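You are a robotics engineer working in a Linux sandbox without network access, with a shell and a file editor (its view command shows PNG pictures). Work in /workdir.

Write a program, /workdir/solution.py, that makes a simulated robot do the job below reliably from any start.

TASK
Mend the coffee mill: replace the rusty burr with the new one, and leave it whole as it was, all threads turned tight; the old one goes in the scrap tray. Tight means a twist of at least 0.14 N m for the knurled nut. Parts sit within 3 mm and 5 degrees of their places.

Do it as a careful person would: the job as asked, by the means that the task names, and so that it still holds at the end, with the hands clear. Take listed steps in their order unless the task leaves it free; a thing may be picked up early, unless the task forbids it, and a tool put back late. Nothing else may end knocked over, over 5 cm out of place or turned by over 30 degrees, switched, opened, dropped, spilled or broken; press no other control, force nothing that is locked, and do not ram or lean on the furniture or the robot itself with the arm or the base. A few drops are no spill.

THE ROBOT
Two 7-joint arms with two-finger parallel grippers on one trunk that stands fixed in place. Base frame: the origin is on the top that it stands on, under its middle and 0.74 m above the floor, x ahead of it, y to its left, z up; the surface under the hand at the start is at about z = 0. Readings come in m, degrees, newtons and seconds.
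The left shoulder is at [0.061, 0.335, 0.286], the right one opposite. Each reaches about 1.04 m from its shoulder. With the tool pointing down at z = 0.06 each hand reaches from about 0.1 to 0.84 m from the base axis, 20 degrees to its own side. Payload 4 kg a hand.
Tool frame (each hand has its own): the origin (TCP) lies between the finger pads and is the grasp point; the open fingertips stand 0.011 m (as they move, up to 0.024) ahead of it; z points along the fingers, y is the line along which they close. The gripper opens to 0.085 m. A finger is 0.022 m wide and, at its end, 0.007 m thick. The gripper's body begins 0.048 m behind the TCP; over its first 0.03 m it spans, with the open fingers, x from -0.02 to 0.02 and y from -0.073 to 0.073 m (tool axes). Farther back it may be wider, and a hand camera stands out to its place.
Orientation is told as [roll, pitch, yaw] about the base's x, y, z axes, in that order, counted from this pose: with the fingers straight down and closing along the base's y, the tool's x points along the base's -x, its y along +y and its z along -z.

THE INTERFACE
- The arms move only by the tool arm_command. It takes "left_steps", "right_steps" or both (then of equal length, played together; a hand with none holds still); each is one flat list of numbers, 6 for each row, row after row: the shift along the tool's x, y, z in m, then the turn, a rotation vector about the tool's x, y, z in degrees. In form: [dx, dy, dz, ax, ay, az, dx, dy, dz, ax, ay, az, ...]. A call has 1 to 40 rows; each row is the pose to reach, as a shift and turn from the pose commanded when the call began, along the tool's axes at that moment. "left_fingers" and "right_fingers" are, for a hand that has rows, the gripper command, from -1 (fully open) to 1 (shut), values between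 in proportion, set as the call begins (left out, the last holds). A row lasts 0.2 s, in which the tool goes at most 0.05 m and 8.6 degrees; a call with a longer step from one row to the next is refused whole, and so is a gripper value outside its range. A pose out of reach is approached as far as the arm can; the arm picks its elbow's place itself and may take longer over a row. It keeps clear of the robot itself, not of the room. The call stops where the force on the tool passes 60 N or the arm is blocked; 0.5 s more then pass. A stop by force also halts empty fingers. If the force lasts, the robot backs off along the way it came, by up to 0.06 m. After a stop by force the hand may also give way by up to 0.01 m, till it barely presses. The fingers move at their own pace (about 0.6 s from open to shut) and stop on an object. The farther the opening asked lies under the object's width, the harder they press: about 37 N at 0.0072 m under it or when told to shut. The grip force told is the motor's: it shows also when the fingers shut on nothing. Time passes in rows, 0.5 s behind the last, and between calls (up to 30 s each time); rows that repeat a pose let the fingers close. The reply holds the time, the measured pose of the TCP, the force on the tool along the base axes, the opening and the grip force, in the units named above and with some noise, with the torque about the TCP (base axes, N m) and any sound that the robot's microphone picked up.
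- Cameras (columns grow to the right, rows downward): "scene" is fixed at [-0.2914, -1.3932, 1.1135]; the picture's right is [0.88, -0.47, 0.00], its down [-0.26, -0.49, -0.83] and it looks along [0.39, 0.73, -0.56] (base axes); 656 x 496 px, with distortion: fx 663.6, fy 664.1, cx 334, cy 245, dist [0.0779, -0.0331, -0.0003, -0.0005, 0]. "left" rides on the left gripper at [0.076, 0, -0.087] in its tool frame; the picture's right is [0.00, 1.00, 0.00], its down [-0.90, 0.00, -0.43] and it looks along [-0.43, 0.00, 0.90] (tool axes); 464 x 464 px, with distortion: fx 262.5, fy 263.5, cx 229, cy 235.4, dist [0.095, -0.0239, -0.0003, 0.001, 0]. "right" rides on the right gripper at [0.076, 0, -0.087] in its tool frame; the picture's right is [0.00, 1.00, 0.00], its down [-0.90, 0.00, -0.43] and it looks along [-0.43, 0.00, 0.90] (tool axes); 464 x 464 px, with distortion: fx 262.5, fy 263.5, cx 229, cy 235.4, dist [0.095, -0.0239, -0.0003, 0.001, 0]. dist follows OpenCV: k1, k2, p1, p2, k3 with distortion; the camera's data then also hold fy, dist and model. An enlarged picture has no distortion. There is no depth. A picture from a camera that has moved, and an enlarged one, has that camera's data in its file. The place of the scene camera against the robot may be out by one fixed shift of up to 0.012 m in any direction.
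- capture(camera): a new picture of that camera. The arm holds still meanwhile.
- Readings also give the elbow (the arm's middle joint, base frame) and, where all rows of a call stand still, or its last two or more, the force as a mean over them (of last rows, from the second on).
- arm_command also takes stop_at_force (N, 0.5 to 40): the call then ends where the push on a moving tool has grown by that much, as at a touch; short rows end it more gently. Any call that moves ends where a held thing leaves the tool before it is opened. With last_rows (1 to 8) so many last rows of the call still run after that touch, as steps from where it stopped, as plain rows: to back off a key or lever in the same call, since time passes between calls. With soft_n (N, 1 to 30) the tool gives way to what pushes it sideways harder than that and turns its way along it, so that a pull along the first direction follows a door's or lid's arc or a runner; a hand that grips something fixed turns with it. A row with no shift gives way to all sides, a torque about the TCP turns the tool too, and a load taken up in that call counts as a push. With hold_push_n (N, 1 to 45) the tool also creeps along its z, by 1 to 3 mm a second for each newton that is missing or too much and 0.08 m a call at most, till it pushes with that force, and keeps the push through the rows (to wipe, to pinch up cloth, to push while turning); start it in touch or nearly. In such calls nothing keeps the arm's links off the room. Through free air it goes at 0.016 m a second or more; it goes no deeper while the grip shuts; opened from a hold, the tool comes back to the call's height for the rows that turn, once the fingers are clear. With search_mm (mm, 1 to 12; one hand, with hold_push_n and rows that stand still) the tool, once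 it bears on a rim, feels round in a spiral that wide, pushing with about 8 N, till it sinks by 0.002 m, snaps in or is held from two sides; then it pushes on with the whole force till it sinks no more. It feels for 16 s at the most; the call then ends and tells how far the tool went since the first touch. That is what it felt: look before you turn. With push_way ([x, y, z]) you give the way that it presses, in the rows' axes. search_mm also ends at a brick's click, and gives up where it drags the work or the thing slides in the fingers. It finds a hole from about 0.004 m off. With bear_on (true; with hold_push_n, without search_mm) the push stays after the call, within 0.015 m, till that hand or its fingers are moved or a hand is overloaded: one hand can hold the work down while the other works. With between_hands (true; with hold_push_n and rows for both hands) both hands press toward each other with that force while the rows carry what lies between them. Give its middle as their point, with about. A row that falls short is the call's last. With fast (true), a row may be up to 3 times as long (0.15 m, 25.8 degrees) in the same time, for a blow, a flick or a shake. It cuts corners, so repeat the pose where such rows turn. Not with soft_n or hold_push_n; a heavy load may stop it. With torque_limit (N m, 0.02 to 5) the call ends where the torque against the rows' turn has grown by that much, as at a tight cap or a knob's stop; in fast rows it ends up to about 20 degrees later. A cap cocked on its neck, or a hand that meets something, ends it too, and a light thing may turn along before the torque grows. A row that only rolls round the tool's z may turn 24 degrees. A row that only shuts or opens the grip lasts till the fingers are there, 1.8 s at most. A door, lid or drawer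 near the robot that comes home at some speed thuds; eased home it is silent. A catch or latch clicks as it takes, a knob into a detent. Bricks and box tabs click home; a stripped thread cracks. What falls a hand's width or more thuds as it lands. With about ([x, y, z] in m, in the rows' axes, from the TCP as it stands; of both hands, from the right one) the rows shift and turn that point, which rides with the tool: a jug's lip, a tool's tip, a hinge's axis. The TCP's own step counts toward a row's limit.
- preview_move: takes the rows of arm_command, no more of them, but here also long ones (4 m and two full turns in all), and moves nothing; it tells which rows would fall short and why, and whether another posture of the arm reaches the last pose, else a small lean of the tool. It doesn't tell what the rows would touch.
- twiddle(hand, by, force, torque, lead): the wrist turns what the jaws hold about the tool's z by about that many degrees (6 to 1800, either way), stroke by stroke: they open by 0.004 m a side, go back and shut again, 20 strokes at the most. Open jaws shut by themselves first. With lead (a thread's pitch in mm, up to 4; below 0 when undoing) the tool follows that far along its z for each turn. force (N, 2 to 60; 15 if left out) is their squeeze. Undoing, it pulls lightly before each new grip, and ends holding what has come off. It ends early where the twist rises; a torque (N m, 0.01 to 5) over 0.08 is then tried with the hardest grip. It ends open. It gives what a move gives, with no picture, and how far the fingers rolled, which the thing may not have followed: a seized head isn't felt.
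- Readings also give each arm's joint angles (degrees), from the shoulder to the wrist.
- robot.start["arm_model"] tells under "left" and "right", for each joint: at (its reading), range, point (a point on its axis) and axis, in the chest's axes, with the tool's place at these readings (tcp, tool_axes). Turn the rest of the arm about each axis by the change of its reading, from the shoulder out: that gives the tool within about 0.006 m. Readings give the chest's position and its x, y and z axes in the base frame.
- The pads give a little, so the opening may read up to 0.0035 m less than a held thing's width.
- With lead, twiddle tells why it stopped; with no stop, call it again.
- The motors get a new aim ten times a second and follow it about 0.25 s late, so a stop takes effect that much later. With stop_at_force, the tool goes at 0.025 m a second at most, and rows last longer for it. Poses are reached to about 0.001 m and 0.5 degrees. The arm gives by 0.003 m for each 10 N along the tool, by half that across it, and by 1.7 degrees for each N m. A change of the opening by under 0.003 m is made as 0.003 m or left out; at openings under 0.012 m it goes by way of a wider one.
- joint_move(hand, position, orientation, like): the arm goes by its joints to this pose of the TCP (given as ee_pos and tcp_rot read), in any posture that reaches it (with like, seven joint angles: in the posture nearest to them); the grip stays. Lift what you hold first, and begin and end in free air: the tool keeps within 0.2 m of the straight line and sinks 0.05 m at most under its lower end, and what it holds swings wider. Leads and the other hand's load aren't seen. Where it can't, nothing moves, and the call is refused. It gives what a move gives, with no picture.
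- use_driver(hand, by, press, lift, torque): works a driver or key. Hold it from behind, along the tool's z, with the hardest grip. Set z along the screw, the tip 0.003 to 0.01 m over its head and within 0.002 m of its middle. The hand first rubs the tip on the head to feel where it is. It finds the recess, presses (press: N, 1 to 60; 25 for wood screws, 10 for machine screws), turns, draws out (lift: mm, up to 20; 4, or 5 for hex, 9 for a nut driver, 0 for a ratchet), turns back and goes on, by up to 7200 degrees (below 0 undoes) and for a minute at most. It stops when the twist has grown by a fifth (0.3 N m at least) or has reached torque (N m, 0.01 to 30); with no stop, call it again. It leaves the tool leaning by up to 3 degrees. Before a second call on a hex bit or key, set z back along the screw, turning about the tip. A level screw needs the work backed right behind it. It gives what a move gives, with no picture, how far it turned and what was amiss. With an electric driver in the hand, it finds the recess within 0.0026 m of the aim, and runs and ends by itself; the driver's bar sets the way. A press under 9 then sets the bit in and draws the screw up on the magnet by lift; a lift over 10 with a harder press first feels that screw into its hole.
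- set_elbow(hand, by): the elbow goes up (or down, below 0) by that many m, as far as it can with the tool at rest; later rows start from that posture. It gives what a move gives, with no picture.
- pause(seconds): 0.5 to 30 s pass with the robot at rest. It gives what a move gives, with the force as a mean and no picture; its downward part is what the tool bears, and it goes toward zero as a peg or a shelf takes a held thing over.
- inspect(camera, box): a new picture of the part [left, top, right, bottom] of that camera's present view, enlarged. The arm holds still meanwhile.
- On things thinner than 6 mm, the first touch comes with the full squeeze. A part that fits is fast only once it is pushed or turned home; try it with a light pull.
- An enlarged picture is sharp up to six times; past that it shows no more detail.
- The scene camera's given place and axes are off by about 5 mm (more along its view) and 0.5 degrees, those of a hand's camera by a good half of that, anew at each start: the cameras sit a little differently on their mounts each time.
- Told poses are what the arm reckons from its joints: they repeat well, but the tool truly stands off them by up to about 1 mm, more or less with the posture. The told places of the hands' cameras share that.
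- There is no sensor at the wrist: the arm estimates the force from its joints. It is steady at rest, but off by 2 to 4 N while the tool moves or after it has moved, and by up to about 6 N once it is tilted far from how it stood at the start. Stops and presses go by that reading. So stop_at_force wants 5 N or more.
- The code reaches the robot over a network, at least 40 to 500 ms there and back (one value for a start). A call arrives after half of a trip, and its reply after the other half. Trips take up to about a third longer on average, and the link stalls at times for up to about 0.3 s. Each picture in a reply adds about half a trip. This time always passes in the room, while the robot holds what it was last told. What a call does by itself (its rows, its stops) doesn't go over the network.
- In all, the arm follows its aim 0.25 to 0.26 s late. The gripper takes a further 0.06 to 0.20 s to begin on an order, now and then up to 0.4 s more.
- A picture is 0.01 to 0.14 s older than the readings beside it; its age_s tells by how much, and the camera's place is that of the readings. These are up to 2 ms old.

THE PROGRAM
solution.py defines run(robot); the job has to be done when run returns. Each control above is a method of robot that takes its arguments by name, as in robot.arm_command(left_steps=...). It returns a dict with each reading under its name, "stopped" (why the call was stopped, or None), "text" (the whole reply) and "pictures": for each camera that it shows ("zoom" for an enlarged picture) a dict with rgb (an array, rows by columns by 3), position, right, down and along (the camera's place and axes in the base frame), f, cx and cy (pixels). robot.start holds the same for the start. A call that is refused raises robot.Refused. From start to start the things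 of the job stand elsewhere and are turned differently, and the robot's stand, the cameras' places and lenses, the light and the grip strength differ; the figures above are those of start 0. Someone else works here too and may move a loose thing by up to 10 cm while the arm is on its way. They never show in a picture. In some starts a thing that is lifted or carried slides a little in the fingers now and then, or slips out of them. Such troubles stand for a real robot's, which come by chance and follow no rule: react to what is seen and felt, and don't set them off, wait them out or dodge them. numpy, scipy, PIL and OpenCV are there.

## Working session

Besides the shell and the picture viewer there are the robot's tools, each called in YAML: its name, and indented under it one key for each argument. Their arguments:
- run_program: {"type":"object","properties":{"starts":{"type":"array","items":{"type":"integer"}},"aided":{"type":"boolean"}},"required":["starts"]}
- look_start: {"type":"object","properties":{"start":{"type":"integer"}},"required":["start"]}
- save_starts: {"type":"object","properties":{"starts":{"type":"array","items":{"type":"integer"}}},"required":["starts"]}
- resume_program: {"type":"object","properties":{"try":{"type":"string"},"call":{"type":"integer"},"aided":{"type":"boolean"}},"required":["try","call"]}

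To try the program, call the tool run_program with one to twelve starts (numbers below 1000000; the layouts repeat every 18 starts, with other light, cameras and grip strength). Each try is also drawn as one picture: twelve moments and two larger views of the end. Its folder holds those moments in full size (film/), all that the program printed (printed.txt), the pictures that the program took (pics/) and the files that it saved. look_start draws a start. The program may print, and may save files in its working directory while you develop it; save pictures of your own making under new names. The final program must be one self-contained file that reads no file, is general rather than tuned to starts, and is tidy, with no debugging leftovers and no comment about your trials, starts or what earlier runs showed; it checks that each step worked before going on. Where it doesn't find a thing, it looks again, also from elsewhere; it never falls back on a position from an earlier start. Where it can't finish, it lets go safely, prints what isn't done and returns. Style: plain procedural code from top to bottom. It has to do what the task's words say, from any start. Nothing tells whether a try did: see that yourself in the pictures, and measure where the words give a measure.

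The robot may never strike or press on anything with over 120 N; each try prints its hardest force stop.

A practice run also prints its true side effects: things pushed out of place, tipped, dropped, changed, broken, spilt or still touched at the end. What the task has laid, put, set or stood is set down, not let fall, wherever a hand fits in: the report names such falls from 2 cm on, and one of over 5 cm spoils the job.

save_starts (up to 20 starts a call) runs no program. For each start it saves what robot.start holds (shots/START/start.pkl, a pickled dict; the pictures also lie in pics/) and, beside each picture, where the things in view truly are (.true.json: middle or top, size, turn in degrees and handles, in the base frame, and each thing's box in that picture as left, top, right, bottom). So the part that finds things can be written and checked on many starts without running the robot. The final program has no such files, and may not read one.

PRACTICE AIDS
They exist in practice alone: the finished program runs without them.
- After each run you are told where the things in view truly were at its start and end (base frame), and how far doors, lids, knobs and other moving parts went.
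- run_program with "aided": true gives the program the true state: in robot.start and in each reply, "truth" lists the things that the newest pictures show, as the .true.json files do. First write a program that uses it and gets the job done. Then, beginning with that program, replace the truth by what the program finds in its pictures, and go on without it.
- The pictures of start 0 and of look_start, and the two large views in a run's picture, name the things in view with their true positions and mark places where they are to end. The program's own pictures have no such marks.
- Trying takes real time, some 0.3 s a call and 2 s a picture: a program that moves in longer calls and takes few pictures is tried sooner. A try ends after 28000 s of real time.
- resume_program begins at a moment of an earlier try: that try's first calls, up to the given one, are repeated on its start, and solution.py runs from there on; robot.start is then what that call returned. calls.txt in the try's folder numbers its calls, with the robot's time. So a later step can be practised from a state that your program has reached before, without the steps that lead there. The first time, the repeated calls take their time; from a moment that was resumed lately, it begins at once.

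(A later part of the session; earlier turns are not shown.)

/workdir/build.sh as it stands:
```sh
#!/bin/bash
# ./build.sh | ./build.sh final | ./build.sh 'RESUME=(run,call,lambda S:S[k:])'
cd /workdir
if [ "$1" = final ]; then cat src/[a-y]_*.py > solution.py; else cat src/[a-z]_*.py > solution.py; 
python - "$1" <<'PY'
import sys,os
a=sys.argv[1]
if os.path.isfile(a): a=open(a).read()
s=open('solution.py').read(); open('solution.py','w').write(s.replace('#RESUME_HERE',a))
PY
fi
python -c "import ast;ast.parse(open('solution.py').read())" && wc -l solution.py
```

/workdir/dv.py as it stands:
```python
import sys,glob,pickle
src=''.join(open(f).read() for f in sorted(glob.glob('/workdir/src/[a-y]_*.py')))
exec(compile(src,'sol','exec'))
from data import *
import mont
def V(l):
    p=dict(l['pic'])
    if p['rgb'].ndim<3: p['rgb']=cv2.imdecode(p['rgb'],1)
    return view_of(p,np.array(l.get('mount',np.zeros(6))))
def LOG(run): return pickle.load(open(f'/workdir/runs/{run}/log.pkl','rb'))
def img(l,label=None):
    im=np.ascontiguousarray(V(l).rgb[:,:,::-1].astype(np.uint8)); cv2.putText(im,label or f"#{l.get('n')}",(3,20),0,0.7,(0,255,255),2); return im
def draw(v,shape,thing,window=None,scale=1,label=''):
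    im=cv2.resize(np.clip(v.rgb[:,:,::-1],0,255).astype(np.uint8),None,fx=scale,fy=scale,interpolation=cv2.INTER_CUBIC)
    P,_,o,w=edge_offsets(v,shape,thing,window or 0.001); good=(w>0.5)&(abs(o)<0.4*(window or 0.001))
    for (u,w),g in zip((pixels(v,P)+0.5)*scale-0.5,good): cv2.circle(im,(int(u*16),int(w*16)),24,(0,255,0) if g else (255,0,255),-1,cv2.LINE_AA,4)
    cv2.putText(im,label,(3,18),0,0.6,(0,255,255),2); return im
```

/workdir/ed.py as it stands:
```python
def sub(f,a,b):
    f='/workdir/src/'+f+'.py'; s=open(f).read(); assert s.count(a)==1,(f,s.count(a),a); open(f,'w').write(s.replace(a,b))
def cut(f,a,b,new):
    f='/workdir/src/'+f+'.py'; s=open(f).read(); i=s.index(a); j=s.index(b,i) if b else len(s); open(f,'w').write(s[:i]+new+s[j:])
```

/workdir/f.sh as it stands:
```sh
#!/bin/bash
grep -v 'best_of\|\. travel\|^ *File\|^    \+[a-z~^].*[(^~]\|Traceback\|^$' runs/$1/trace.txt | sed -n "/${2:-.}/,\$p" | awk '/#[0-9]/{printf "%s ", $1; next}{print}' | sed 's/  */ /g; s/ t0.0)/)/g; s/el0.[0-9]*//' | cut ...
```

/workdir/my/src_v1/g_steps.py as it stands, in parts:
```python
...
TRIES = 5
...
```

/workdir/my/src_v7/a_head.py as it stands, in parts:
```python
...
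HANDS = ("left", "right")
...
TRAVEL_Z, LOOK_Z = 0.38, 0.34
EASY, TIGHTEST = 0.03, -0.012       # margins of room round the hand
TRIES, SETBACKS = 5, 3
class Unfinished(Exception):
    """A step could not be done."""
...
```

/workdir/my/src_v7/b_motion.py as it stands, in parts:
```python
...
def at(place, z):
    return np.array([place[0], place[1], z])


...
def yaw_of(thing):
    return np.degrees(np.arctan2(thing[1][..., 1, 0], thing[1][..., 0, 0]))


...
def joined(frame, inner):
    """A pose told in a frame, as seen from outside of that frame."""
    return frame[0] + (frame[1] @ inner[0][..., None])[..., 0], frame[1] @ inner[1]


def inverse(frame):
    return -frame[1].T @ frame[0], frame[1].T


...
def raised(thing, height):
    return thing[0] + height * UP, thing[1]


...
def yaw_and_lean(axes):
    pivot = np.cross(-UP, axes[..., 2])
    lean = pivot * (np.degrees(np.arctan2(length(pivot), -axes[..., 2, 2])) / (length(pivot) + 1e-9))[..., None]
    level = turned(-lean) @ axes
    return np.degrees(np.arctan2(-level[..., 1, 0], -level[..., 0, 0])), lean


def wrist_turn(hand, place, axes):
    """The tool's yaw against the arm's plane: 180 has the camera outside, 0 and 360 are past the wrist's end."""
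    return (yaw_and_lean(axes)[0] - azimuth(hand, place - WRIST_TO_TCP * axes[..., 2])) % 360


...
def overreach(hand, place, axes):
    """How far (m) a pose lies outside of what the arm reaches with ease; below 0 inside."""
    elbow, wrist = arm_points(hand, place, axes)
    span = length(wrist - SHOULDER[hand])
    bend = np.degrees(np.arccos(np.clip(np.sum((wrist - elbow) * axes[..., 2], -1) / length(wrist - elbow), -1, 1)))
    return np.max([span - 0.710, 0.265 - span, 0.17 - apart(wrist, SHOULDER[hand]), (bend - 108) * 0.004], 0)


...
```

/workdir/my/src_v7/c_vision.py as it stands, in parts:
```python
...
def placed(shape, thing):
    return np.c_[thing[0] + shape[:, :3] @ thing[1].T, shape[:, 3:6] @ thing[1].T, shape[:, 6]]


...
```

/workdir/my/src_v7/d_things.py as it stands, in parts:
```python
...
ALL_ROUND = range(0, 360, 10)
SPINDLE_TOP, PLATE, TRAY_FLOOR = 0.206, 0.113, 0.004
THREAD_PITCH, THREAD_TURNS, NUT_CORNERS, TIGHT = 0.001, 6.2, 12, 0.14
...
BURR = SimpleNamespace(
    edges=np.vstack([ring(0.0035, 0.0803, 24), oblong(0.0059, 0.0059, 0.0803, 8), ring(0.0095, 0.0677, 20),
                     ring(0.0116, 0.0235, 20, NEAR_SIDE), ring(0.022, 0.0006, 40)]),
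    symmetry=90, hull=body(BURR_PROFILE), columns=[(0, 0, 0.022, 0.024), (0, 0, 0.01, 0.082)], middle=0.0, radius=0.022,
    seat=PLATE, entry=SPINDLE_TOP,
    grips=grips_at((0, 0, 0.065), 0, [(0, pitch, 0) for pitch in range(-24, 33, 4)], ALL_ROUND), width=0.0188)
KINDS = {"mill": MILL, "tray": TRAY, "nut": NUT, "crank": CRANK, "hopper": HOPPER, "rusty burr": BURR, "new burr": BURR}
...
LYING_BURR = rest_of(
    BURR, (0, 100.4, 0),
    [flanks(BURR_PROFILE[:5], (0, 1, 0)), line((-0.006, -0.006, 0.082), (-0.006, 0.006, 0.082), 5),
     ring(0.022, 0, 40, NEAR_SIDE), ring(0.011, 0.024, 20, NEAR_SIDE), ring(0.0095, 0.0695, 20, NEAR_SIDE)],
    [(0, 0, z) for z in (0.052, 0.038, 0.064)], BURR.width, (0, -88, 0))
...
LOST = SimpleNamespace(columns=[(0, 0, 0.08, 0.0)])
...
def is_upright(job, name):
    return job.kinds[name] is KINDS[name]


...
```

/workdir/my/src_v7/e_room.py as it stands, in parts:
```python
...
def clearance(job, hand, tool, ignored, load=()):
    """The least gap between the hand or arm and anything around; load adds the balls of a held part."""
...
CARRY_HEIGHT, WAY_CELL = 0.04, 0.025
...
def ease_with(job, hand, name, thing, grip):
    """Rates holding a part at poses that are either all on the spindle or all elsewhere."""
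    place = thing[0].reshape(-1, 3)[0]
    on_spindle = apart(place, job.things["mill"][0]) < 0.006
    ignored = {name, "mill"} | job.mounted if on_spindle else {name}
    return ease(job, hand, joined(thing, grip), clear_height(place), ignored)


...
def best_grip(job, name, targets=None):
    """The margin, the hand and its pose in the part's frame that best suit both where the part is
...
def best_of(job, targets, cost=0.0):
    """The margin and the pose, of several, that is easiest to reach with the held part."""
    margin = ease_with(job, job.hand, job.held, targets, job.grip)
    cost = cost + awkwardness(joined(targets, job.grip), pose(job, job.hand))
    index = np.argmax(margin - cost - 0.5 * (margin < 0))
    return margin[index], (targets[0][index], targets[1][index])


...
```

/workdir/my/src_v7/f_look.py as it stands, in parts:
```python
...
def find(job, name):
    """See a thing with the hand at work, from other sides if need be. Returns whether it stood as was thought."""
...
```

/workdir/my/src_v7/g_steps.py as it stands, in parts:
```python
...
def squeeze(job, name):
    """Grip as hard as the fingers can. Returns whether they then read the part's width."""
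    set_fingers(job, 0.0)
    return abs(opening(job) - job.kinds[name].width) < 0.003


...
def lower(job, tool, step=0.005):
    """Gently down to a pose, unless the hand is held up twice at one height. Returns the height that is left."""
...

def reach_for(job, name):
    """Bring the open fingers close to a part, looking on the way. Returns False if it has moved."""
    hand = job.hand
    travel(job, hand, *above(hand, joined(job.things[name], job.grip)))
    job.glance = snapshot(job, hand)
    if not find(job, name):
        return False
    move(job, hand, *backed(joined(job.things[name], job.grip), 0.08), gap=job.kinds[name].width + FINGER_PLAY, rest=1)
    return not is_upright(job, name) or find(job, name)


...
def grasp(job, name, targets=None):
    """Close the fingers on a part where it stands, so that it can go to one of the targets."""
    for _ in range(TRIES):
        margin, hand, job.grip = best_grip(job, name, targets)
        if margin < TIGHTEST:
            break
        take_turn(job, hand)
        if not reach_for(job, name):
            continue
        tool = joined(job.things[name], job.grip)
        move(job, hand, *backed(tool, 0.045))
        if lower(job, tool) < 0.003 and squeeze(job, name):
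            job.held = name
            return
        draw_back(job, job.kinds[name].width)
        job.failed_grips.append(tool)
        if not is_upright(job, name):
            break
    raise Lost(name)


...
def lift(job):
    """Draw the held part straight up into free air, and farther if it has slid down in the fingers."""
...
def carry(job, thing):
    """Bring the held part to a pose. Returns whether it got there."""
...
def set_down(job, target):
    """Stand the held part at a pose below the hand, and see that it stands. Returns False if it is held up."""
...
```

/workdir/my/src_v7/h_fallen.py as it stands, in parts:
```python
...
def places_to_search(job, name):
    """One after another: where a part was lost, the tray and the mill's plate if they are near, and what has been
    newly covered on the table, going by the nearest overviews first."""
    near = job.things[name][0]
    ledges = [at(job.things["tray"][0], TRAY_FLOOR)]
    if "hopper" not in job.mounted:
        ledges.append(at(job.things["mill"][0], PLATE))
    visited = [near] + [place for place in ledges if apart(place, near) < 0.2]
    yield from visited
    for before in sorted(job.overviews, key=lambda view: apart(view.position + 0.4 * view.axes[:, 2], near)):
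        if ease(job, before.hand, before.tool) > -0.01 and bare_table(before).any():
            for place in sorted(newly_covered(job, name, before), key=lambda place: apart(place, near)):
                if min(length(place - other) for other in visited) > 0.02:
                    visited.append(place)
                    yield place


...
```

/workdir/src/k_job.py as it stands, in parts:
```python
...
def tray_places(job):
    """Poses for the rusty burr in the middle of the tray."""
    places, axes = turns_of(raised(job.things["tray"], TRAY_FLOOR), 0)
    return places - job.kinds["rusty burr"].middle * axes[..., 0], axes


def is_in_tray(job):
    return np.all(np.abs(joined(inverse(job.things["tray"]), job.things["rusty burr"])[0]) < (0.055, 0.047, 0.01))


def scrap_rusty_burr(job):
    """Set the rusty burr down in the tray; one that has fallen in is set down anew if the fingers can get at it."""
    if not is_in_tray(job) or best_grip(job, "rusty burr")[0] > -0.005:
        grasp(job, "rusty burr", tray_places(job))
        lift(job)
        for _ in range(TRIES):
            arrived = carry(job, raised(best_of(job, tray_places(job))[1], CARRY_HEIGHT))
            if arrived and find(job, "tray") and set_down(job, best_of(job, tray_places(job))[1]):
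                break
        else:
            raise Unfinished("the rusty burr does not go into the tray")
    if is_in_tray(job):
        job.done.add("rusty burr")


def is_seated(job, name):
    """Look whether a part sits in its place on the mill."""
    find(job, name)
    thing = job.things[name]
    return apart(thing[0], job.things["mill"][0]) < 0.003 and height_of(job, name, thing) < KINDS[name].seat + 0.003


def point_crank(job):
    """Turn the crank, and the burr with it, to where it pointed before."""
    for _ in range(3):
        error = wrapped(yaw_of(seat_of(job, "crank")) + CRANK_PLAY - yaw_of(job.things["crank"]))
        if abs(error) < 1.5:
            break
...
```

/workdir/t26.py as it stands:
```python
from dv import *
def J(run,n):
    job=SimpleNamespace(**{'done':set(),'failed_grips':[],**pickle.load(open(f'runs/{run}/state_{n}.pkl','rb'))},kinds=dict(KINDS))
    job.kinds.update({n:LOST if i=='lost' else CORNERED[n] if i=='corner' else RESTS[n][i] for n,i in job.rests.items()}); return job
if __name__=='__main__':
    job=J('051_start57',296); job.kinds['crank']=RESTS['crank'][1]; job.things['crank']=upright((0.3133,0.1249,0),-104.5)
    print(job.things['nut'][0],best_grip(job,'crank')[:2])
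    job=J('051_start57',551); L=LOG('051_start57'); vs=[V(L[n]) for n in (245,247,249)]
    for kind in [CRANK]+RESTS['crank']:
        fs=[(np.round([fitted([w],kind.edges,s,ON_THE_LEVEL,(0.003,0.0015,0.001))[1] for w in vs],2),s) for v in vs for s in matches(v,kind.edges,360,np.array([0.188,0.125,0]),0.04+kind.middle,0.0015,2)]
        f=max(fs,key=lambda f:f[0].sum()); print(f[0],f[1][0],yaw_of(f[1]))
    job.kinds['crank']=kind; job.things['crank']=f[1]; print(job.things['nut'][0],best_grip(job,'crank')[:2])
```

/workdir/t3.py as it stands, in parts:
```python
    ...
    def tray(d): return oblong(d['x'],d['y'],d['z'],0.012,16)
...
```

View /workdir/my/a.png

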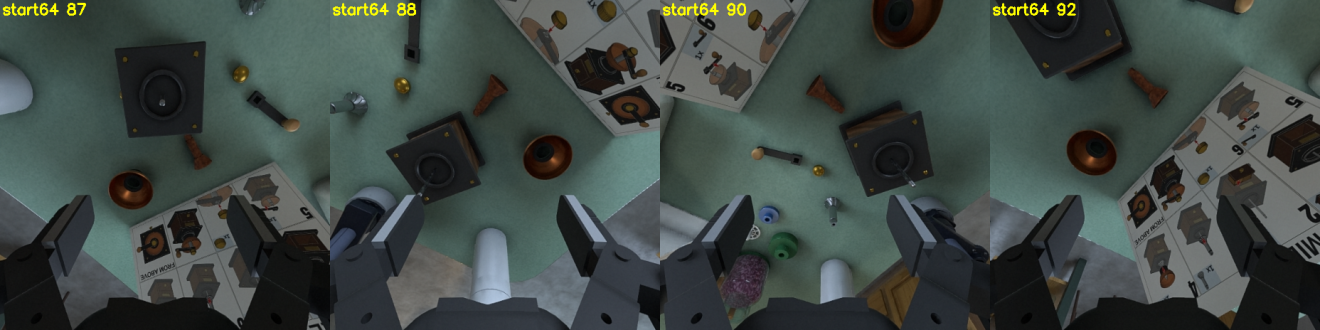

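```bash
cd /workdir && cat runs/058_start68/printed.txt | head -30; ./f.sh 058_start68 "scrap_rusty" 48 | cut -c1-190
```

```text
INJECTEDThe rusty burr is not in the fingers; looking for it.
  from [429 258 222] call 168
  search rusty burr up [427 259 115]  | true 428,259 z[0.113, 0.195] y-147.0 t0
INJECTEDThe rusty burr is not in the fingers; looking for it.
  from [428 259 212] call 196
  search rusty burr up [427 258 116]  | true 427,259 z[0.113, 0.195] y-145.0 t0
INJECTEDThe rusty burr is not in the fingers; looking for it.
  from [ 294 -140  340] call 227
  search rusty burr 0 [366 111   0]  | true 364,110 z[-0.02, 0.048] y-54.0 t100
INJECTEDThe rusty burr is not in the fingers; looking for it.
  from [ 345 -341   66] call 287
  search rusty burr 0 [ 341 -397    0]  | true 344,-395 z[-0.002, 0.068] y-84.0 t78
The rusty burr is not in the fingers; looking for it.
  from [ 341 -394    0] call 424
  search rusty burr 0 [ 342 -395    0]  | true 344,-395 z[-0.002, 0.068] y-84.0 t78
The rusty burr is not in the fingers; looking for it.
  from [ 341 -394    0] call 448
  search rusty burr 0 [ 342 -394    0]  | true 344,-395 z[-0.002, 0.068] y-84.0 t78
The rusty burr is not in the fingers; looking for it.
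  from [ 341 -393    0] call 472
  search rusty burr 0 [ 342 -394    0]  | true 344,-395 z[-0.002, 0.068] y-84.0 t78
The mill is mended; its nut took a twist of 0.50 N m.
STATE 153 ('scrap_rusty_burr', ())
> scrap_rusty_burr []
 > grasp [rusty burr [arr arr]]
#50 #51 . closer_look [left mill P(428.8,258.6,0.0 y39.3)] -> [P(428.3,257.3,0.0 y39.3) 0.8933] | true 428,258 z[0.0, 0.206] y-141.0 t0
#52 . closer_look [left rusty burr P(428.3,257.3,113.0 y-139.9)] -> [P(427.6,257.7,113.0 y-140.2) 0.7340] | true 428,259 z[0.113, 0.195] y-141.0 t0
#53 . closer_look [left mill P(428.3,257.3,0.0 y39.3)] -> [P(428.3,258.0,0.0 y39.4) 0.9522] | true 428,258 z[0.0, 0.206] y-141.0 t0
#54 . closer_look [left rusty burr P(427.6,258.4,113.0 y-140.2)] -> [P(427.6,258.4,113.0 y-140.0) 0.7927] | true 428,259 z[0.113, 0.195] y-141.0 t0
 . lower [T(427.6,258.4,178.0 y160 l16.0)] -> 0.0003 t=310.9 l T(428.3,258.3,178.3 y160 l16.3) F[0.0, -0.4, 1.3] o0.0367 g0.1  
 < grasp -> None t=312.0 l T(428.2,258.2,178.4 y160 l16.4) F[-0.1, -0.7, 1.8] o0.0184 g32.4  
<run_path>.Lost: rusty burr
 ! scrap_rusty_burr Lost('rusty burr')
SLIP rusty burr P(428.6,257.9,221.5 y-139.8 t0.4) t=317.3 l T(428.3,258.2,286.4 y160 l16.4) F[0.6, -0.1, -0.4] o0.0311 g0.0  None
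STATE 170 ('find_again', ('rusty burr',))
> is_on_spindle [rusty burr]
#55 #56 #57 #58 #59 #60 #61 . closer_look [left mill P(428.3,258.0,0.0 y39.4)] -> [P(427.3,258.2,0.0 y39.4) 0.8640] | true 428,258 z[0.0, 0.206] y-141.0 t0
< is_on_spindle -> True t=340.6 l T(419.0,213.7,340.0 y-102 l0.1) F[0.8, 0.5, -1.1] o0.0851 g0.2  
STATE 181 ('scrap_rusty_burr', ())
> scrap_rusty_burr []
 > grasp [rusty burr [arr arr]]
#62 #63 . closer_look [left mill P(427.3,258.2,0.0 y39.4)] -> [P(428.0,257.7,0.0 y39.3) 0.8882] | true 428,258 z[0.0, 0.206] y-141.0 t0
#64 . closer_look [left rusty burr P(428.1,258.3,114.6 y-146.3)] -> [P(427.8,258.3,114.6 y-146.6) 0.8307] | true 428,259 z[0.113, 0.195] y-147.0 t0
#65 . closer_look [left mill P(428.0,257.7,0.0 y39.3)] -> [P(428.3,257.9,0.0 y39.4) 0.9661] | true 428,258 z[0.0, 0.206] y-141.0 t0
#66 . closer_look [left rusty burr P(428.2,258.4,114.6 y-146.5)] -> [P(428.0,258.4,114.6 y-146.1) 0.8256] | true 428,259 z[0.113, 0.195] y-147.0 t0
 . lower [T(428.0,258.4,179.6 y164 l16.0)] -> -0.0004 t=358.2 l T(427.9,257.9,179.2 y164 l16.1) F[0.3, 0.0, 0.4] o0.0364 g0.1  
 < grasp -> None t=359.5 l T(427.7,258.4,179.2 y164 l15.7) F[0.3, 0.3, 0.6] o0.0187 g32.2  
<run_path>.Lost: rusty burr
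 ! scrap_rusty_burr Lost('rusty burr')
SLIP rusty burr P(428.2,258.5,212.1 y-146.2 t0.1) t=364.6 l T(428.4,258.5,276.6 y164 l15.8) F[1.0, -0.6, -1.4] o0.0304 g0.0  None
STATE 198 ('find_again', ('rusty burr',))
> is_on_spindle [rusty burr]
#67 #68 #69 #70 #71 #72 #73 . closer_look [left mill P(428.3,257.9,0.0 y39.4)] -> [P(427.5,258.1,0.0 y39.4) 0.8574] | true 428,259 z[0.0, 0.206] y-141.0 t0
< is_on_spindle -> True t=387.9 l T(418.9,214.0,339.9 y-102 l0.2) F[0.0, 0.0, -0.3] o0.0851 g0.0  
STATE 209 ('scrap_rusty_burr', ())
> scrap_rusty_burr []
 > grasp [rusty burr [arr arr]]
#74 #75 . closer_look [left mill P(427.5,258.1,0.0 y39.4)] -> [P(428.1,257.7,0.0 y39.4) 0.9032] | true 428,259 z[0.0, 0.206] y-141.0 t0
#76 . closer_look [left rusty burr P(427.8,257.9,115.5 y-143.3)] -> [P(427.5,257.9,115.5 y-143.1) 0.8410] | true 427,259 z[0.113, 0.195] y-145.0 t0
#77 . closer_look [left mill P(428.1,257.7,0.0 y39.4)] -> [P(428.2,257.9,0.0 y39.4) 0.9565] | true 428,259 z[0.0, 0.206] y-141.0 t0
#78 . closer_look [left rusty burr P(427.6,258.0,115.5 y-143.0)] -> [P(427.6,258.1,115.5 y-142.9) 0.7522] | true 427,259 z[0.113, 0.195] y-145.0 t0
 . lower [T(427.6,258.1,180.5 y157 l16.0)] -> 0.0003 t=405.8 l T(427.7,257.9,180.8 y157 l16.0) F[0.7, 0.2, 0.2] o0.0367 g0.1  
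 < grasp -> None t=407.1 l T(427.7,258.2,180.9 y157 l16.0) F[0.5, 0.5, 0.4] o0.0184 g31.9  
#79 . check_hold [] -> True | true 428,259 z[0.229, 0.312] y-144.0 t1
 SOUND heard thud
 SOUND heard thud
<run_path>.Lost: rusty burr
 ! carry Lost('rusty burr')
 ! scrap_rusty_burr Lost('rusty burr')
SLIP rusty burr P(293.5,-140.1,340.0 y-141.3 t0.7) t=418.7 l T(294.2,-140.0,410.2 y159 l14.9) F[1.1, 0.6, 0.5] o0.0308 g0.1  None
```

```bash
cd /workdir && grep STATE runs/058_start68/trace.txt | sed -n 9,30p; ./f.sh 058_start68 "STATE 289" 40 | cut -c1-190;  ./f.sh 058_start68 "STATE 474" 8 | cut -c1-190; cat > t29.py <<'E'
from t26 import *
import re
for n in sorted(int(re.findall(r'state_(\d+)',f)[0]) for f in glob.glob('runs/058_start68/state_*')):
    if n<280: continue
    job=J('058_start68',n); print(n,np.round(job.things['tray'][0],3),round(float(yaw_of(job.things['tray']))),np.round(joined(inverse(job.things["tray"]), job.things["rusty burr"])[0],4),job.done)
E
python t29.py
```

```text
STATE 209 ('scrap_rusty_burr', ())
STATE 229 ('find_again', ('rusty burr',))
STATE 274 ('scrap_rusty_burr', ())
STATE 289 ('find_again', ('rusty burr',))
STATE 406 ('scrap_rusty_burr', ())
STATE 426 ('find_again', ('rusty burr',))
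STATE 437 ('scrap_rusty_burr', ())
STATE 450 ('find_again', ('rusty burr',))
STATE 461 ('scrap_rusty_burr', ())
STATE 474 ('find_again', ('rusty burr',))
STATE 485 ('scrap_rusty_burr', ())
STATE 485 ('put_back', ('new burr',))
STATE 512 ('put_back', ('hopper',))
STATE 535 ('put_back', ('crank',))
STATE 584 ('put_back_nut', ())
STATE 717 ('check_mill', ())
STATE 289 ('find_again', ('rusty burr',))
#107 #108 #109 #110 #111 #112 best_rest [0.345, -0.341, 0.0] -> 0.0000 None
#113 #114 #115 #116 #117 #118 best_rest [0.318, -0.34, 0.004] -> 0.0000 None
#119 . newly_covered [rusty burr ] -> [[0.076, -0.077, 0.0] [0.323, -0.25, 0.0] [0.372, -0.416, 0.0]] t=641.1 l T(308.7,-313.5,340.0 y111 l15.9) F[1.6, -1.2, 0.9] o0.0848 g0.0  
#120 #121 #122 #123 #124 #125 best_rest [0.372, -0.416, 0.0] -> 0.4735 P(341.2,-394.9,0.0 y-30.7)
#126 #127 #128 #129 #130 #131 best_rest [0.323, -0.25, 0.0] -> 0.0000 None
#132 #133 #134 #135 best_rest [0.076, -0.077, 0.0] -> 0.0000 None
#136 . newly_covered [rusty burr ] -> [[-0.098, -0.588, 0.0] [-0.098, -0.538, 0.0] [0.202, -0.261, 0.0] [0.046, 0.018, 0.0] [0.366, -0.427, 0.0]] t=717.2 r T(346.4,-169.5,500.2 y-150 l10.0) 
#137 #138 #139 #140 #141 #142 best_rest [0.202, -0.261, 0.0] -> 0.0000 None
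#143 #144 #145 #146 best_rest [0.046, 0.018, 0.0] -> 0.0000 None
#147 #148 #149 #150 #151 #152 best_rest [-0.098, -0.538, 0.0] -> 0.0000 None
#153 #154 #155 #156 #157 #158 best_rest [-0.098, -0.588, 0.0] -> 0.0000 None
#159 . newly_covered [rusty burr ] -> [[0.366, -0.399, 0.0] [0.372, -0.362, 0.0] [0.377, -0.338, 0.0]] t=819.4 r T(559.6,-567.3,479.8 y155 l30.0) F[-0.4, -1.3, 0.0] o0.0851 g0.0  
#160 #161 #162 #163 #164 #165 best_rest [0.377, -0.338, 0.0] -> 0.0000 None
#166 #167 #168 #169 #170 #171 best_rest [0.372, -0.362, 0.0] -> 0.5891 P(341.1,-397.3,0.0 y-34.3)
STATE 406 ('scrap_rusty_burr', ())
> scrap_rusty_burr []
 > grasp [rusty burr [arr arr]]
#172 #173 . closer_look [right rusty burr P(341.1,-397.3,0.0 y-34.3)] -> [P(340.7,-395.5,0.0 y-34.1) 0.2618] | true 344,-395 z[-0.002, 0.068] y-84.0 t78
#174 . closer_look [right rusty burr P(341.1,-397.3,0.0 y-34.3)] -> [P(341.5,-394.8,0.0 y-32.5) 0.6021] | true 344,-395 z[-0.002, 0.068] y-84.0 t78
#175 #176 . closer_look [right rusty burr P(341.5,-394.8,0.0 y-32.5)] -> [P(341.2,-393.9,0.0 y-32.0) 0.5181] | true 344,-395 z[-0.002, 0.068] y-84.0 t78
 . lower [T(362.3,-407.0,26.0 y148 l0.0)] -> 0.0245 t=892.3 r T(362.5,-405.6,50.5 y148 l0.5) F[1.0, 0.5, 1.7] o0.0367 g0.4  
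<run_path>.Lost: rusty burr
 ! grasp Lost('rusty burr')
 ! scrap_rusty_burr Lost('rusty burr')
SLIP rusty burr P(341.2,-393.9,0.0 y-32.0) t=894.9 r T(362.1,-406.1,125.9 y148 l0.1) F[1.7, 0.0, -1.2] o0.0367 g0.0  None
STATE 426 ('find_again', ('rusty burr',))
#177 #178 #179 #180 #181 #182 best_rest [0.341, -0.394, 0.0] -> 0.5595 P(341.7,-394.8,0.0 y-31.8)
STATE 437 ('scrap_rusty_burr', ())
> scrap_rusty_burr []
 > grasp [rusty burr [arr arr]]
#183 #184 . closer_look [right rusty burr P(341.7,-394.8,0.0 y-31.8)] -> [P(341.1,-394.0,0.0 y-32.2) 0.5568] | true 344,-395 z[-0.002, 0.068] y-84.0 t78
 . lower [T(341.8,-394.5,27.3 y148 l8.0)] -> 0.0224 t=938.0 r T(344.5,-395.8,49.7 y148 l7.8) F[1.6, 0.8, 0.1] o0.0367 g0.1  
<run_path>.Lost: rusty burr
 ! grasp Lost('rusty burr')
 ! scrap_rusty_burr Lost('rusty burr')
SLIP rusty burr P(341.1,-394.0,0.0 y-32.2) t=940.4 r T(353.0,-400.9,123.8 y148 l7.8) F[1.5, 1.0, -0.5] o0.0367 g0.1  None
STATE 450 ('find_again', ('rusty burr',))
#185 #186 #187 #188 #189 #190 best_rest [0.341, -0.394, 0.0] -> 0.5841 P(342.0,-394.4,0.0 y-31.4)
STATE 461 ('scrap_rusty_burr', ())
STATE 474 ('find_again', ('rusty burr',))
#193 #194 #195 #196 #197 #198 best_rest [0.341, -0.393, 0.0] -> 0.5918 P(341.7,-394.3,0.0 y-31.4)
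STATE 485 ('scrap_rusty_burr', ())
> scrap_rusty_burr []
< scrap_rusty_burr -> None t=1012.7 r T(332.3,-436.7,340.1 y-102 l0.2) F[0.2, 1.9, -1.6] o0.0851 g0.2  
STATE 485 ('put_back', ('new burr',))
> put_back [new burr]
 > grasp [new burr [arr arr]]
289 [ 0.318 -0.34   0.   ] 80 [ 0.0042 -0.0262  0.    ] set()
406 [ 0.318 -0.34   0.   ] 80 [-0.0523 -0.0321  0.    ] set()
426 [ 0.318 -0.34   0.   ] 80 [-0.0489 -0.0316  0.    ] set()
437 [ 0.318 -0.34   0.   ] 80 [-0.0498 -0.0322  0.    ] set()
450 [ 0.318 -0.34   0.   ] 80 [-0.0491 -0.0314  0.    ] set()
461 [ 0.318 -0.34   0.   ] 80 [-0.0493 -0.0324  0.    ] set()
474 [ 0.318 -0.34   0.   ] 80 [-0.0478 -0.0311  0.    ] set()
485 [ 0.318 -0.34   0.   ] 80 [-0.0493 -0.0321  0.    ] {'rusty burr'}
512 [ 0.318 -0.34   0.   ] 80 [-0.0493 -0.0321  0.    ] {'new burr', 'rusty burr'}
535 [ 0.318 -0.34   0.   ] 80 [-0.0493 -0.0321  0.    ] {'new burr', 'rusty burr', 'hopper'}
584 [ 0.318 -0.34   0.   ] 80 [-0.0493 -0.0321  0.    ] {'new burr', 'rusty burr', 'hopper', 'crank'}
717 [ 0.318 -0.34   0.   ] 80 [-0.0493 -0.0321  0.    ] {'new burr', 'hopper', 'nut', 'crank', 'rusty burr'}
```

```bash
cd /workdir && cat runs/058_start62/printed.txt | head -30; grep -n "lower\|squeeze failed\|STATE" runs/058_start62/trace.txt | sed -n 8,50p | sed 's/  */ /g' | cut -c1-170
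```

```text
INJECTEDThe crank is not in the fingers; looking for it.
  from [259  49 166] call 150
  search crank 0 [273  51   0]  | true 273,51 z[-0.004, 0.03] y-116.0 t82
The crank is not in the fingers; looking for it.
  from [273  51   0] call 193
  search crank 0 [273  51   0]  | true 273,51 z[-0.004, 0.03] y-116.0 t82
The crank is not in the fingers; looking for it.
  from [273  51   0] call 217
  search crank 0 [273  51   0]  | true 273,51 z[-0.004, 0.03] y-116.0 t82
The crank is not in the fingers; looking for it.
  from [273  51   0] call 240
  search crank 0 [273  51   0]  | true 273,51 z[-0.004, 0.03] y-116.0 t82
The crank is not in the fingers; looking for it.
  from [273  51   0] call 263
  search crank 0 [273  51   0]  | true 273,51 z[-0.004, 0.03] y-116.0 t82
The crank is not in the fingers; looking for it.
  from [273  51   0] call 286
  search crank 0 [273  51   0]  | true 273,51 z[-0.004, 0.03] y-116.0 t82
The crank is not in the fingers; looking for it.
  from [273  51   0] call 309
  search crank 0 [273  52   0]  | true 273,51 z[-0.004, 0.03] y-116.0 t82
  from [ 690 -261    0] call 346
  search crank 0 [ 696 -259    0]  | true 694,-260 z[-0.004, 0.03] y20.0 t82
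  from [ 689 -353   16] call 371
  search crank up [ 652 -335    0]  | true 693,-337 z[0.0, 0.038] y-2.0 t0
The mill is mended; its nut took a twist of 0.38 N m.
202: . lower [T(192.0,100.7,26.0 y-110 l0.0)] -> -0.0005 t=327.5 r T(191.7,100.4,25.5 y-110 l0.4) F[-1.5, 2.9, 2.2] o0.0464 g0.1 el0.60 
212: . lower [T(190.0,140.0,23.0 y-110 l0.0)] -> 0.0027 t=336.0 r T(190.4,139.9,25.7 y-110 l0.4) F[0.1, 1.1, 6.8] o0.0275 g33.6 el0.58 
218:STATE 193 ('turn_over', ('crank',))
234:STATE 195 ('find_again', ('crank',))
258:STATE 217 ('turn_over', ('crank',))
274:STATE 219 ('find_again', ('crank',))
298:STATE 240 ('turn_over', ('crank',))
314:STATE 242 ('find_again', ('crank',))
338:STATE 263 ('turn_over', ('crank',))
354:STATE 265 ('find_again', ('crank',))
378:STATE 286 ('turn_over', ('crank',))
394:STATE 288 ('find_again', ('crank',))
418:STATE 309 ('turn_over', ('crank',))
434:STATE 311 ('find_again', ('crank',))
458:STATE 332 ('turn_over', ('crank',))
466: . lower [T(250.4,18.9,33.8 y-23 l22.5)] -> -0.0005 t=683.0 r T(249.5,18.9,33.3 y-23 l22.4) F[1.7, 2.8, 1.0] o0.0419 g0.0 el0.57 
470: . lower [T(730.2,-253.0,33.8 y112 l22.5)] -> 0.0001 t=699.6 r T(730.0,-253.6,33.9 y112 l22.4) F[0.2, 1.5, 0.3] o0.0248 g33.3 el0.47 
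474:STATE 346 ('find_again', ('crank',))
485:STATE 357 ('turn_over', ('crank',))
492: . lower [T(737.4,-258.2,33.8 y107 l22.5)] -> 0.0004 t=750.2 r T(738.3,-258.1,34.2 y107 l22.5) F[-3.0, 0.8, 1.1] o0.0416 g0.0 el0.49 
496: . lower [T(730.2,-328.0,42.3 y97 l50.0)] -> 0.0014 t=758.2 r T(729.5,-328.7,43.7 y97 l49.9) F[0.6, 3.2, -0.7] o0.0253 g34.2 el0.42 
499:STATE 371 ('find_again', ('crank',))
510:STATE 382 ('take_off', ('hopper',))
523: . lower [T(162.5,-28.7,185.5 y-154 l11.5)] -> 0.0003 t=806.0 r T(162.5,-28.3,185.8 y-154 l11.7) F[-0.9, 4.3, 1.1] o0.0232 g0.1 el0.69 
533: . lower [T(262.4,142.7,69.5 y-70 l11.5)] -> 0.0027 t=818.8 r T(262.6,142.8,72.2 y-70 l11.7) F[-2.4, 1.7, 3.1] o0.0056 g32.7 el0.61 
539:STATE 403 ('scrap_rusty_burr', ())
552: . lower [T(184.0,-75.8,178.0 y-133 l12.0)] -> -0.0006 t=834.7 r T(183.6,-75.7,177.4 y-133 l12.1) F[-0.5, 1.1, 1.4] o0.0368 g0.1 el0.71 
563: . lower [T(741.0,-78.4,66.0 y-140 l12.0)] -> 0.0017 t=849.4 r T(741.5,-78.5,67.7 y-140 l11.9) F[-1.8, 2.4, 3.1] o0.0189 g33.8 el0.48 
568:STATE 425 ('put_back', ('new burr',))
577: . lower [T(67.7,100.9,65.0 y-140 l16.0)] -> -0.0006 t=865.0 r T(67.8,101.0,64.4 y-139 l16.0) F[0.2, 3.2, 0.7] o0.0371 g0.0 el0.60 
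591: . lower [T(184.1,-75.2,177.0 y-94 l16.0)] -> 0.0601 t=877.7 r T(183.5,-74.6,237.1 y-94 l16.1) F[-0.7, 3.9, -1.5] o0.0189 g34.2 el0.69 
593: . lower [T(182.9,-74.9,177.0 y-94 l16.0)] -> 0.0017 t=887.3 r T(183.1,-74.8,178.7 y-94 l16.0) F[-0.3, 3.5, 3.2] o0.0189 g33.6 el0.68 
606:STATE 451 ('put_back', ('hopper',))
615: . lower [T(264.0,142.0,72.5 y-70 l11.5)] -> -0.0007 t=900.8 r T(263.7,142.0,71.8 y-70 l11.7) F[-0.1, 1.6, 2.6] o0.0232 g0.1 el0.61 
627: . lower [T(161.8,-29.4,184.5 y-154 l11.5)] -> 0.0003 t=915.6 r T(161.3,-28.9,184.8 y-154 l11.4) F[-0.4, 4.0, -1.2] o0.0056 g32.4 el0.69 
640:STATE 474 ('put_back', ('crank',))
654: . lower [T(651.8,-334.9,26.0 y178 l0.0)] -> -0.0012 t=935.9 r T(650.6,-334.4,24.8 y178 l0.0) F[-0.5, 3.0, 1.7] o0.0419 g0.0 el0.53 
666: . lower [T(182.9,-75.4,208.0 y36 l0.0)] -> 0.0005 t=953.5 r T(183.1,-75.9,208.5 y36 l0.1) F[-0.7, 1.4, 2.6] o0.024 g34.4 el0.70 
689: . lower [T(184.0,-75.8,209.0 y-145 l0.0)] -> 0.0000 t=976.4 r T(183.2,-75.5,209.0 y-145 l0.4) F[0.5, 2.0, 2.8] o0.0424 g0.1 el0.71 
706:STATE 524 ('put_back_nut', ())
715: . lower [T(191.0,139.5,26.0 y-110 l0.0)] -> 0.0001 t=993.1 r T(190.9,139.9,26.1 y-110 l0.1) F[-1.0, 2.2, 3.2] o0.0456 g0.1 el0.58 
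729: . lower [T(184.2,-75.0,227.2 y-114 l0.0)] -> 0.0044 t=1004.0 r T(184.4,-74.9,231.6 y-114 l0.2) F[-1.6, 2.3, 1.5] o0.0272 g34.2 el0.71 
731: . lower [T(183.0,-74.5,227.2 y-114 l0.0)] -> -0.0002 t=1019.5 r T(183.2,-74.3,227.0 y-114 l0.2) F[-1.9, 3.3, 0.2] o0.0272 g33.7 el0.71 
```

```bash
cd /workdir && sed -n 218,234p runs/058_start62/trace.txt | cut -c1-170; cat > t29.py <<'E'
from t26 import *
for n in (193,217,240,263,286,309,332):
    job=J('058_start62',n); name='crank'
    print(n,job.hand,np.round(job.things[name][0],4),round(float(yaw_of(job.things[name])),1),best_grip(job,name)[:2],len(job.failed_grips))
print({k:(np.round(v[0],3),round(float(yaw_of(v)))) for k,v in job.things.items()})
for h in HANDS:
    g=job.kinds[name].grips
    here=ease_with(job,h,name,job.things[name],g); i=np.argsort(-here)[:4]
    for k in i:
        tool=joined(job.things[name],(g[0][k],g[1][k])); y,l=yaw_and_lean(tool[1])
        print(h,round(here[k],4),np.round(tool[0],3),round(y),np.round(l),'reach',np.round(-overreach(h,*tool),3),'twist',np.round(wrist_turn(h,*tool)),'clear',np.round(clearance(job,h,tool,{name}),4))
E
python t29.py; grep -n "#[0-9]* capture" runs/058_start62/trace.txt | sed -n 20,40p | tr '\n' ' '
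```

```text
STATE 193 ('turn_over', ('crank',))
> turn_over [crank]
  > lay_handy [crank]
    > grasp [crank]
      Traceback (most recent call last):
  File "solution.py", line 1751, in g
    try: r=f(*a,**k)
           ~^^^^^^^^
  File "solution.py", line 1162, in grasp
    raise Lost(name)
<run_path>.Lost: crank

      ! grasp Lost('crank')
    ! lay_handy Lost('crank')
  ! turn_over Lost('crank')
SLIP crank P(272.9,51.0,0.0 y-116.1 t0.0)  t=338.9 r T(190.4,139.8,99.0 y-110 l0.5) F[-2.4, 1.5, -1.0] o0.0461 g0.1 el0.62 None
STATE 195 ('find_again', ('crank',))
193 right [0.2729 0.051  0.    ] -116.1 (np.float64(-0.012586905839979956), 'right') 0
217 right [0.273  0.0506 0.    ] -116.0 (np.float64(-0.012814047422971776), 'right') 0
240 right [0.2729 0.0507 0.    ] -115.9 (np.float64(-0.012675896783828822), 'right') 0
263 right [0.2729 0.0507 0.    ] -115.9 (np.float64(-0.012904121297543224), 'right') 0
286 right [0.2728 0.0509 0.    ] -115.9 (np.float64(-0.012599010859815319), 'right') 0
309 right [0.2728 0.0507 0.    ] -116.0 (np.float64(-0.012706854864592948), 'right') 0
332 right [0.2734 0.0524 0.    ] -115.8 (np.float64(-0.010961196978176324), 'right') 0
{'mill': (array([ 0.184, -0.076,  0.   ]), 37), 'crank': (array([0.273, 0.052, 0.   ]), -116), 'rusty burr': (array([ 0.184, -0.076,  0.113]), -144), 'hopper': (array([ 0.184, -0.076,  0.113]), -144), 'nut': (array([0.191, 0.14 , 0.   ]), -80), 'new burr': (array([0.068, 0.101, 0.   ]), -9), 'tray': (array([ 0.741, -0.079,  0.   ]), -10)}
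left -0.0179 [0.247 0.021 0.032] 154 [-14.   7.   0.] reach 0.063 twist 201.0 clear -0.0175
left -0.0184 [0.248 0.02  0.033] -25 [-11.  14.   0.] reach 0.103 twist 20.0 clear -0.0124
left -0.0192 [0.249 0.019 0.034] -24 [-8. 21.  0.] reach 0.142 twist 19.0 clear -0.0089
left -0.0207 [0.247 0.021 0.032] -26 [-14.   7.   0.] reach 0.063 twist 21.0 clear -0.0175
right -0.011 [0.249 0.019 0.034] -24 [-8. 21.  0.] reach 0.206 twist 284.0 clear -0.0089
right -0.0143 [0.248 0.02  0.033] -25 [-11.  14.   0.] reach 0.217 twist 278.0 clear -0.0124
right -0.0192 [0.247 0.021 0.032] 154 [-14.   7.   0.] reach 0.222 twist 91.0 clear -0.0175
right -0.0193 [0.247 0.021 0.032] -26 [-14.   7.   0.] reach 0.222 twist 271.0 clear -0.0175
74:      #33 capture 84:        #35 capture 129:      #44 capture 136:      #48 capture 173:    #55 capture 176:    #57 capture 179:    #59 capture 185:  #62 capture 188:  #64 capture 191:  #66 capture 197:      #68 capture 237:    #74 capture 240:    #76 capture 243:    #78 capture 249:  #81 capture 252:  #83 capture 255:  #85 capture 277:    #87 capture 280:    #89 capture 283:    #91 capture 289:  #94 capture 
```

```bash
cd /workdir && cat runs/058_start67/printed.txt | head -12; grep STATE runs/058_start67/trace.txt | head -12; ./f.sh 058_start67 "SLIP" 14 | cut -c1-200; grep STATE runs/058_start65/trace.txt | sed -n 8,12p
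```

```text
INJECTEDThe rusty burr is not in the fingers; looking for it.
  from [553  64  91] call 176
  search rusty burr lost [553  64   0]  | true 433,180 z[0.025, 0.113] y-37.0 t6
  search rusty burr lost [553  64   0]  | true 433,180 z[0.025, 0.113] y-37.0 t6
  search rusty burr lost [553  64   0]  | true 433,180 z[0.025, 0.113] y-37.0 t6
Could not find the rusty burr again: the rusty burr is nowhere to be seen.
  search rusty burr lost [553  64   0]  | true 433,180 z[0.025, 0.113] y-37.0 t6
Could not find the rusty burr again: the rusty burr is nowhere to be seen.
  search rusty burr lost [553  64   0]  | true 433,180 z[0.025, 0.113] y-37.0 t6
Could not find the rusty burr again: the rusty burr is nowhere to be seen.
Not done: find the rusty burr again; put the rusty burr in the scrap tray; put on the new burr; put on the hopper; put on the crank; put on the nut and turn it tight; check the mill.
STATE 0 ('find_things', ())
STATE 42 ('take_off', ('nut',))
STATE 110 ('take_off', ('crank',))
STATE 136 ('take_off', ('hopper',))
STATE 159 ('scrap_rusty_burr', ())
STATE 178 ('find_again', ('rusty burr',))
STATE 314 ('find_again', ('rusty burr',))
STATE 447 ('find_again', ('rusty burr',))
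STATE 586 ('find_again', ('rusty burr',))
STATE 767 ('find_again', ('rusty burr',))
SLIP rusty burr P(552.5,64.4,90.5 y-91.3 t0.3) t=301.1 r T(552.4,64.5,155.5 y-151 l19.8) F[-0.5, -0.1, 0.3] o0.0312 g0.1  None
STATE 178 ('find_again', ('rusty burr',))
#61 #62 #63 #64 #65 #66 best_rest [0.553, 0.064, 0.0] -> 0.0000 None
#67 #68 #69 #70 #71 #72 fit [P(227.3,-65.0,-0.0 y87.6) 0.5873] [ 0. 0. 87.6] [-1.9 1.6 0.5 0.1 -0.2 -0.1]
. calibrate [left] -> True | true 228,-67 z[0.0, 0.206] y-92.0 t0
#73 . newly_covered [rusty burr ] -> [] t=369.7 l T(456.5,57.1,420.5 y0 l0.1) F[-0.8, -0.3, 0.3] o0.0851 g0.1  
#74 . newly_covered [rusty burr ] -> [[1.04, -0.538, 0.0] [1.092, -0.538, 0.0]] t=377.8 l T(631.6,149.8,480.7 y162 l34.9) F[-0.1, 0.9, -0.1] o0.0851 g0.1  
#75 #76 #77 #78 #79 #80 fit [P(1075.3,-534.8,-0.0 y89.1) 0.0910] [-0. -0. 89.1] 
 fit [P(1076.1,-538.5,0.0 y89.4) 0.1029] [-0. 0. 89.4] 
 fit [P(1075.8,-534.2,0.0 y89.0) 0.1118] [ 0. 0. 89.] 
 fit [P(1059.4,-533.4,0.0 y89.3) 0.1108] [-0. 0. 89.3] 
 fit [P(1057.4,-536.6,-0.0 y87.8) 0.0642] [ 0. -0. 87.8] 
 fit [P(1058.2,-534.0,-0.0 y88.8) 0.1190] [ 0. 0. 88.8] 
 fit [P(1011.3,-551.9,0.0 y-0.0) 0.0275] [-0. 0. -0.] 
STATE 220 ('put_back', ('crank',))
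STATE 264 ('put_back_nut', ())
STATE 283 ('find_again', ('nut',))
STATE 295 ('put_back_nut', ())
STATE 317 ('find_again', ('nut',))
```

```bash
cd /workdir && python - <<'E'
from ed import *
sub('a_head','EASY, TIGHTEST = 0.03, -0.012 ','EASY, TIGHTEST = 0.03, -0.016 ')
sub('h_fallen','''    """One after another: where a part was lost, the tray and the mill's plate if they are near, and what has been
    newly covered on the table, going by the nearest overviews first."""
    near = job.things[name][0]
    ledges = [at(job.things["tray"][0], TRAY_FLOOR)]
    if "hopper" not in job.mounted:
        ledges.append(at(job.things["mill"][0], PLATE))
''','''    """One after another: where a part was lost; the tray, the mill's plate and the hopper's throat if they are near;
    and what has been newly covered on the table, going by the nearest overviews first."""
    near = job.things[name][0]
    ledges = [at(job.things["tray"][0], TRAY_FLOOR)]
    if "hopper" not in job.mounted:
        ledges.append(at(job.things["mill"][0], PLATE))
        if KINDS[name] is BURR:
            ledges.append(at(job.things["hopper"][0], HOPPER_THROAT))
''')
sub('d_things','SPINDLE_TOP, PLATE, TRAY_FLOOR = 0.206, 0.113, 0.004','SPINDLE_TOP, PLATE, TRAY_FLOOR, HOPPER_THROAT = 0.206, 0.113, 0.004, 0.027')
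sub('g_steps','''    """Close the fingers on a part where it stands, so that it can go to one of the targets."""''','''    """Close the fingers on a part where it stands, so that it can go to one of the targets.
    A fallen part may be propped up, so there the fingers also try where they are held up a little early."""''')
sub('g_steps','''        if lower(job, tool) < 0.003 and squeeze(job, name):
            job.held = name
            return
''','''        if lower(job, tool) < (0.003 if is_upright(job, name) else 0.03) and squeeze(job, name):
            job.held = name
            return
''')
cut('k_job','def is_in_tray','def is_seated','''def is_in_tray(job):
    """Whether all of the rusty burr is within the tray's rim."""
    burr = joined(inverse(job.things["tray"]), job.things["rusty burr"])
    return burr[0][2] < 0.01 and np.all(np.abs(placed(job.kinds["rusty burr"].hull, burr)[:, :2]) < (0.068, 0.06))


def put_in_tray(job):
    """Take the rusty burr from where it is and set it down in the middle of the tray."""
    grasp(job, "rusty burr", tray_places(job))
    lift(job)
    for _ in range(TRIES):
        arrived = carry(job, raised(best_of(job, tray_places(job))[1], CARRY_HEIGHT))
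        if arrived and find(job, "tray") and set_down(job, best_of(job, tray_places(job))[1]):
            return
    raise Unfinished("the rusty burr does not go into the tray")


def scrap_rusty_burr(job):
    """One try at getting the rusty burr into the tray. One that has fallen in is set down anew if the fingers can
    get at it; one that no grip takes all the way is first stood up, or aside."""
    name = "rusty burr"
    margin = best_grip(job, name, tray_places(job))[0]
    if margin > (TIGHTEST if is_upright(job, name) and not is_in_tray(job) else -0.005):
        put_in_tray(job)
    elif not is_in_tray(job):
        (turn_over if job.kinds[name] is LYING_BURR else take_off)(job, name)
    if job.kinds[name] is not LOST and is_in_tray(job):
        job.done.add(name)


''')
E
grep -n "def release" -A8 src/g_steps.py | head -12; grep -n "^def set_down" -A12 src/g_steps.py
```

```text
122:def release(job, height):
123-    """Let go of the held part, whose foot is at that height."""
124-    name, thing = job.held, held_pose(job)
125-    job.things[name], job.held = upright(at(thing[0], height), yaw_of(thing)), None
126-    draw_back(job, job.kinds[name].width)
127-
128-
129-def set_down(job, target):
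130-    """Stand the held part at a pose below the hand, and see that it stands. Returns False if it is held up."""
129:def set_down(job, target):
130-    """Stand the held part at a pose below the hand, and see that it stands. Returns False if it is held up."""
131-    name = job.held
132-    check_hold(job)
133-    move(job, job.hand, *joined(raised(target, 0.015), job.grip), step=0.02)
134-    if lower(job, joined(raised(target, -0.003), job.grip), step=0.003) > 0.014:
135-        rise(job, CARRY_HEIGHT)
136-        return False
137-    release(job, target[0][2])
138-    find(job, name)
139-    return True
140-
141-
```

```bash
cd /workdir && python - <<'E'
from ed import *
sub('g_steps','''    """Close the fingers on a part where it stands, so that it can go to one of the targets.
    A fallen part may be propped up, so there the fingers also try where they are held up a little early."""''','''    """Close the fingers on a part where it stands, so that it can go to one of the targets."""''')
sub('g_steps','''        if lower(job, tool) < (0.003 if is_upright(job, name) else 0.03) and squeeze(job, name):''','''        if lower(job, tool) < 0.003 + leeway(job, name) and squeeze(job, name):''')
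sub('g_steps','''    if lower(job, joined(raised(target, -0.003), job.grip), step=0.003) > 0.014:''','''    if lower(job, joined(raised(target, -0.003), job.grip), step=0.003) > 0.014 + leeway(job, name):''')
sub('g_steps','''def reach_for(job, name):''','''def leeway(job, name):
    """How much too early the hand may be held up at a part: one that has fallen may lie propped up."""
    return 0.0 if is_upright(job, name) else 0.025


def reach_for(job, name):''')
E
./build.sh 'RESUME=[("runs/058_start65",295),("runs/058_start64",255),("runs/058_start68",406),("runs/058_start62",193),("runs/058_start67",178)]; UNTIL=lambda job: ("rusty burr" in job.done and "crank" not in job.done) or (RESUME[1]==193 and job.kinds["crank"] is CRANK)'
```

```text
1879 solution.py
```

resume_program:
  try: "058_start65"
  call: 295
  aided: true

```text
start 65: the program ran to its end; ended at 666 s after 129 calls; force stops 0; side effects: none; picture: runs/059_start65/film.png
truly, at the start (base frame, m): coffee mill middle [0.643, 0.433, 0.103], turned 144.0 degrees; grounds drawer middle [0.654, 0.447, 0.044], turned 144.0 degrees; new burr middle [0.812, 0.235, 0.041], turned -164.0 degrees; copper hopper middle [0.643, 0.433, 0.144], turned 144.0 degrees; mill crank middle [0.608, 0.459, 0.201], turned 144.0 degrees; knurled nut middle [0.643, 0.433, 0.205], turned 144.0 degrees; rusty burr middle [0.643, 0.433, 0.154], turned 144.0 degrees; handmill scrap top [0.233, 0.064, 0.004], turned -145.0 degrees; scrap tray middle [0.233, 0.064, 0.014], turned -145.0 degrees; orange t-shirt middle [0.512, -0.168, 0.036], its own corners (two of the hem, then the upper outer ends) [[0.459, -0.227, 0.005], [0.505, -0.17, 0.005], [0.616, -0.202, 0.005], [0.419, -0.152, 0.005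]], the middle of its top edge [0.588, -0.125, 0.009], 20% lying open; leaflet middle [0.32, 0.354, 0.133], turned 140.0 degrees; enamel basin middle [0.516, -0.177, 0.04], turned -45.0 degrees
truly, at the end (base frame, m): coffee mill middle [0.643, 0.433, 0.103], turned 144.0 degrees; grounds drawer middle [0.654, 0.447, 0.044], turned 144.0 degrees; new burr middle [0.643, 0.432, 0.154], turned -126.0 degrees; copper hopper middle [0.642, 0.432, 0.144], turned 144.0 degrees; mill crank middle [0.608, 0.459, 0.201], turned 142.0 degrees; knurled nut middle [0.643, 0.433, 0.205], turned 37.0 degrees; rusty burr middle [0.234, 0.062, 0.045], turned 131.0 degrees; handmill scrap top [0.233, 0.064, 0.004], turned -145.0 degrees
The mill is mended; its nut took a twist of 0.49 N m.
```

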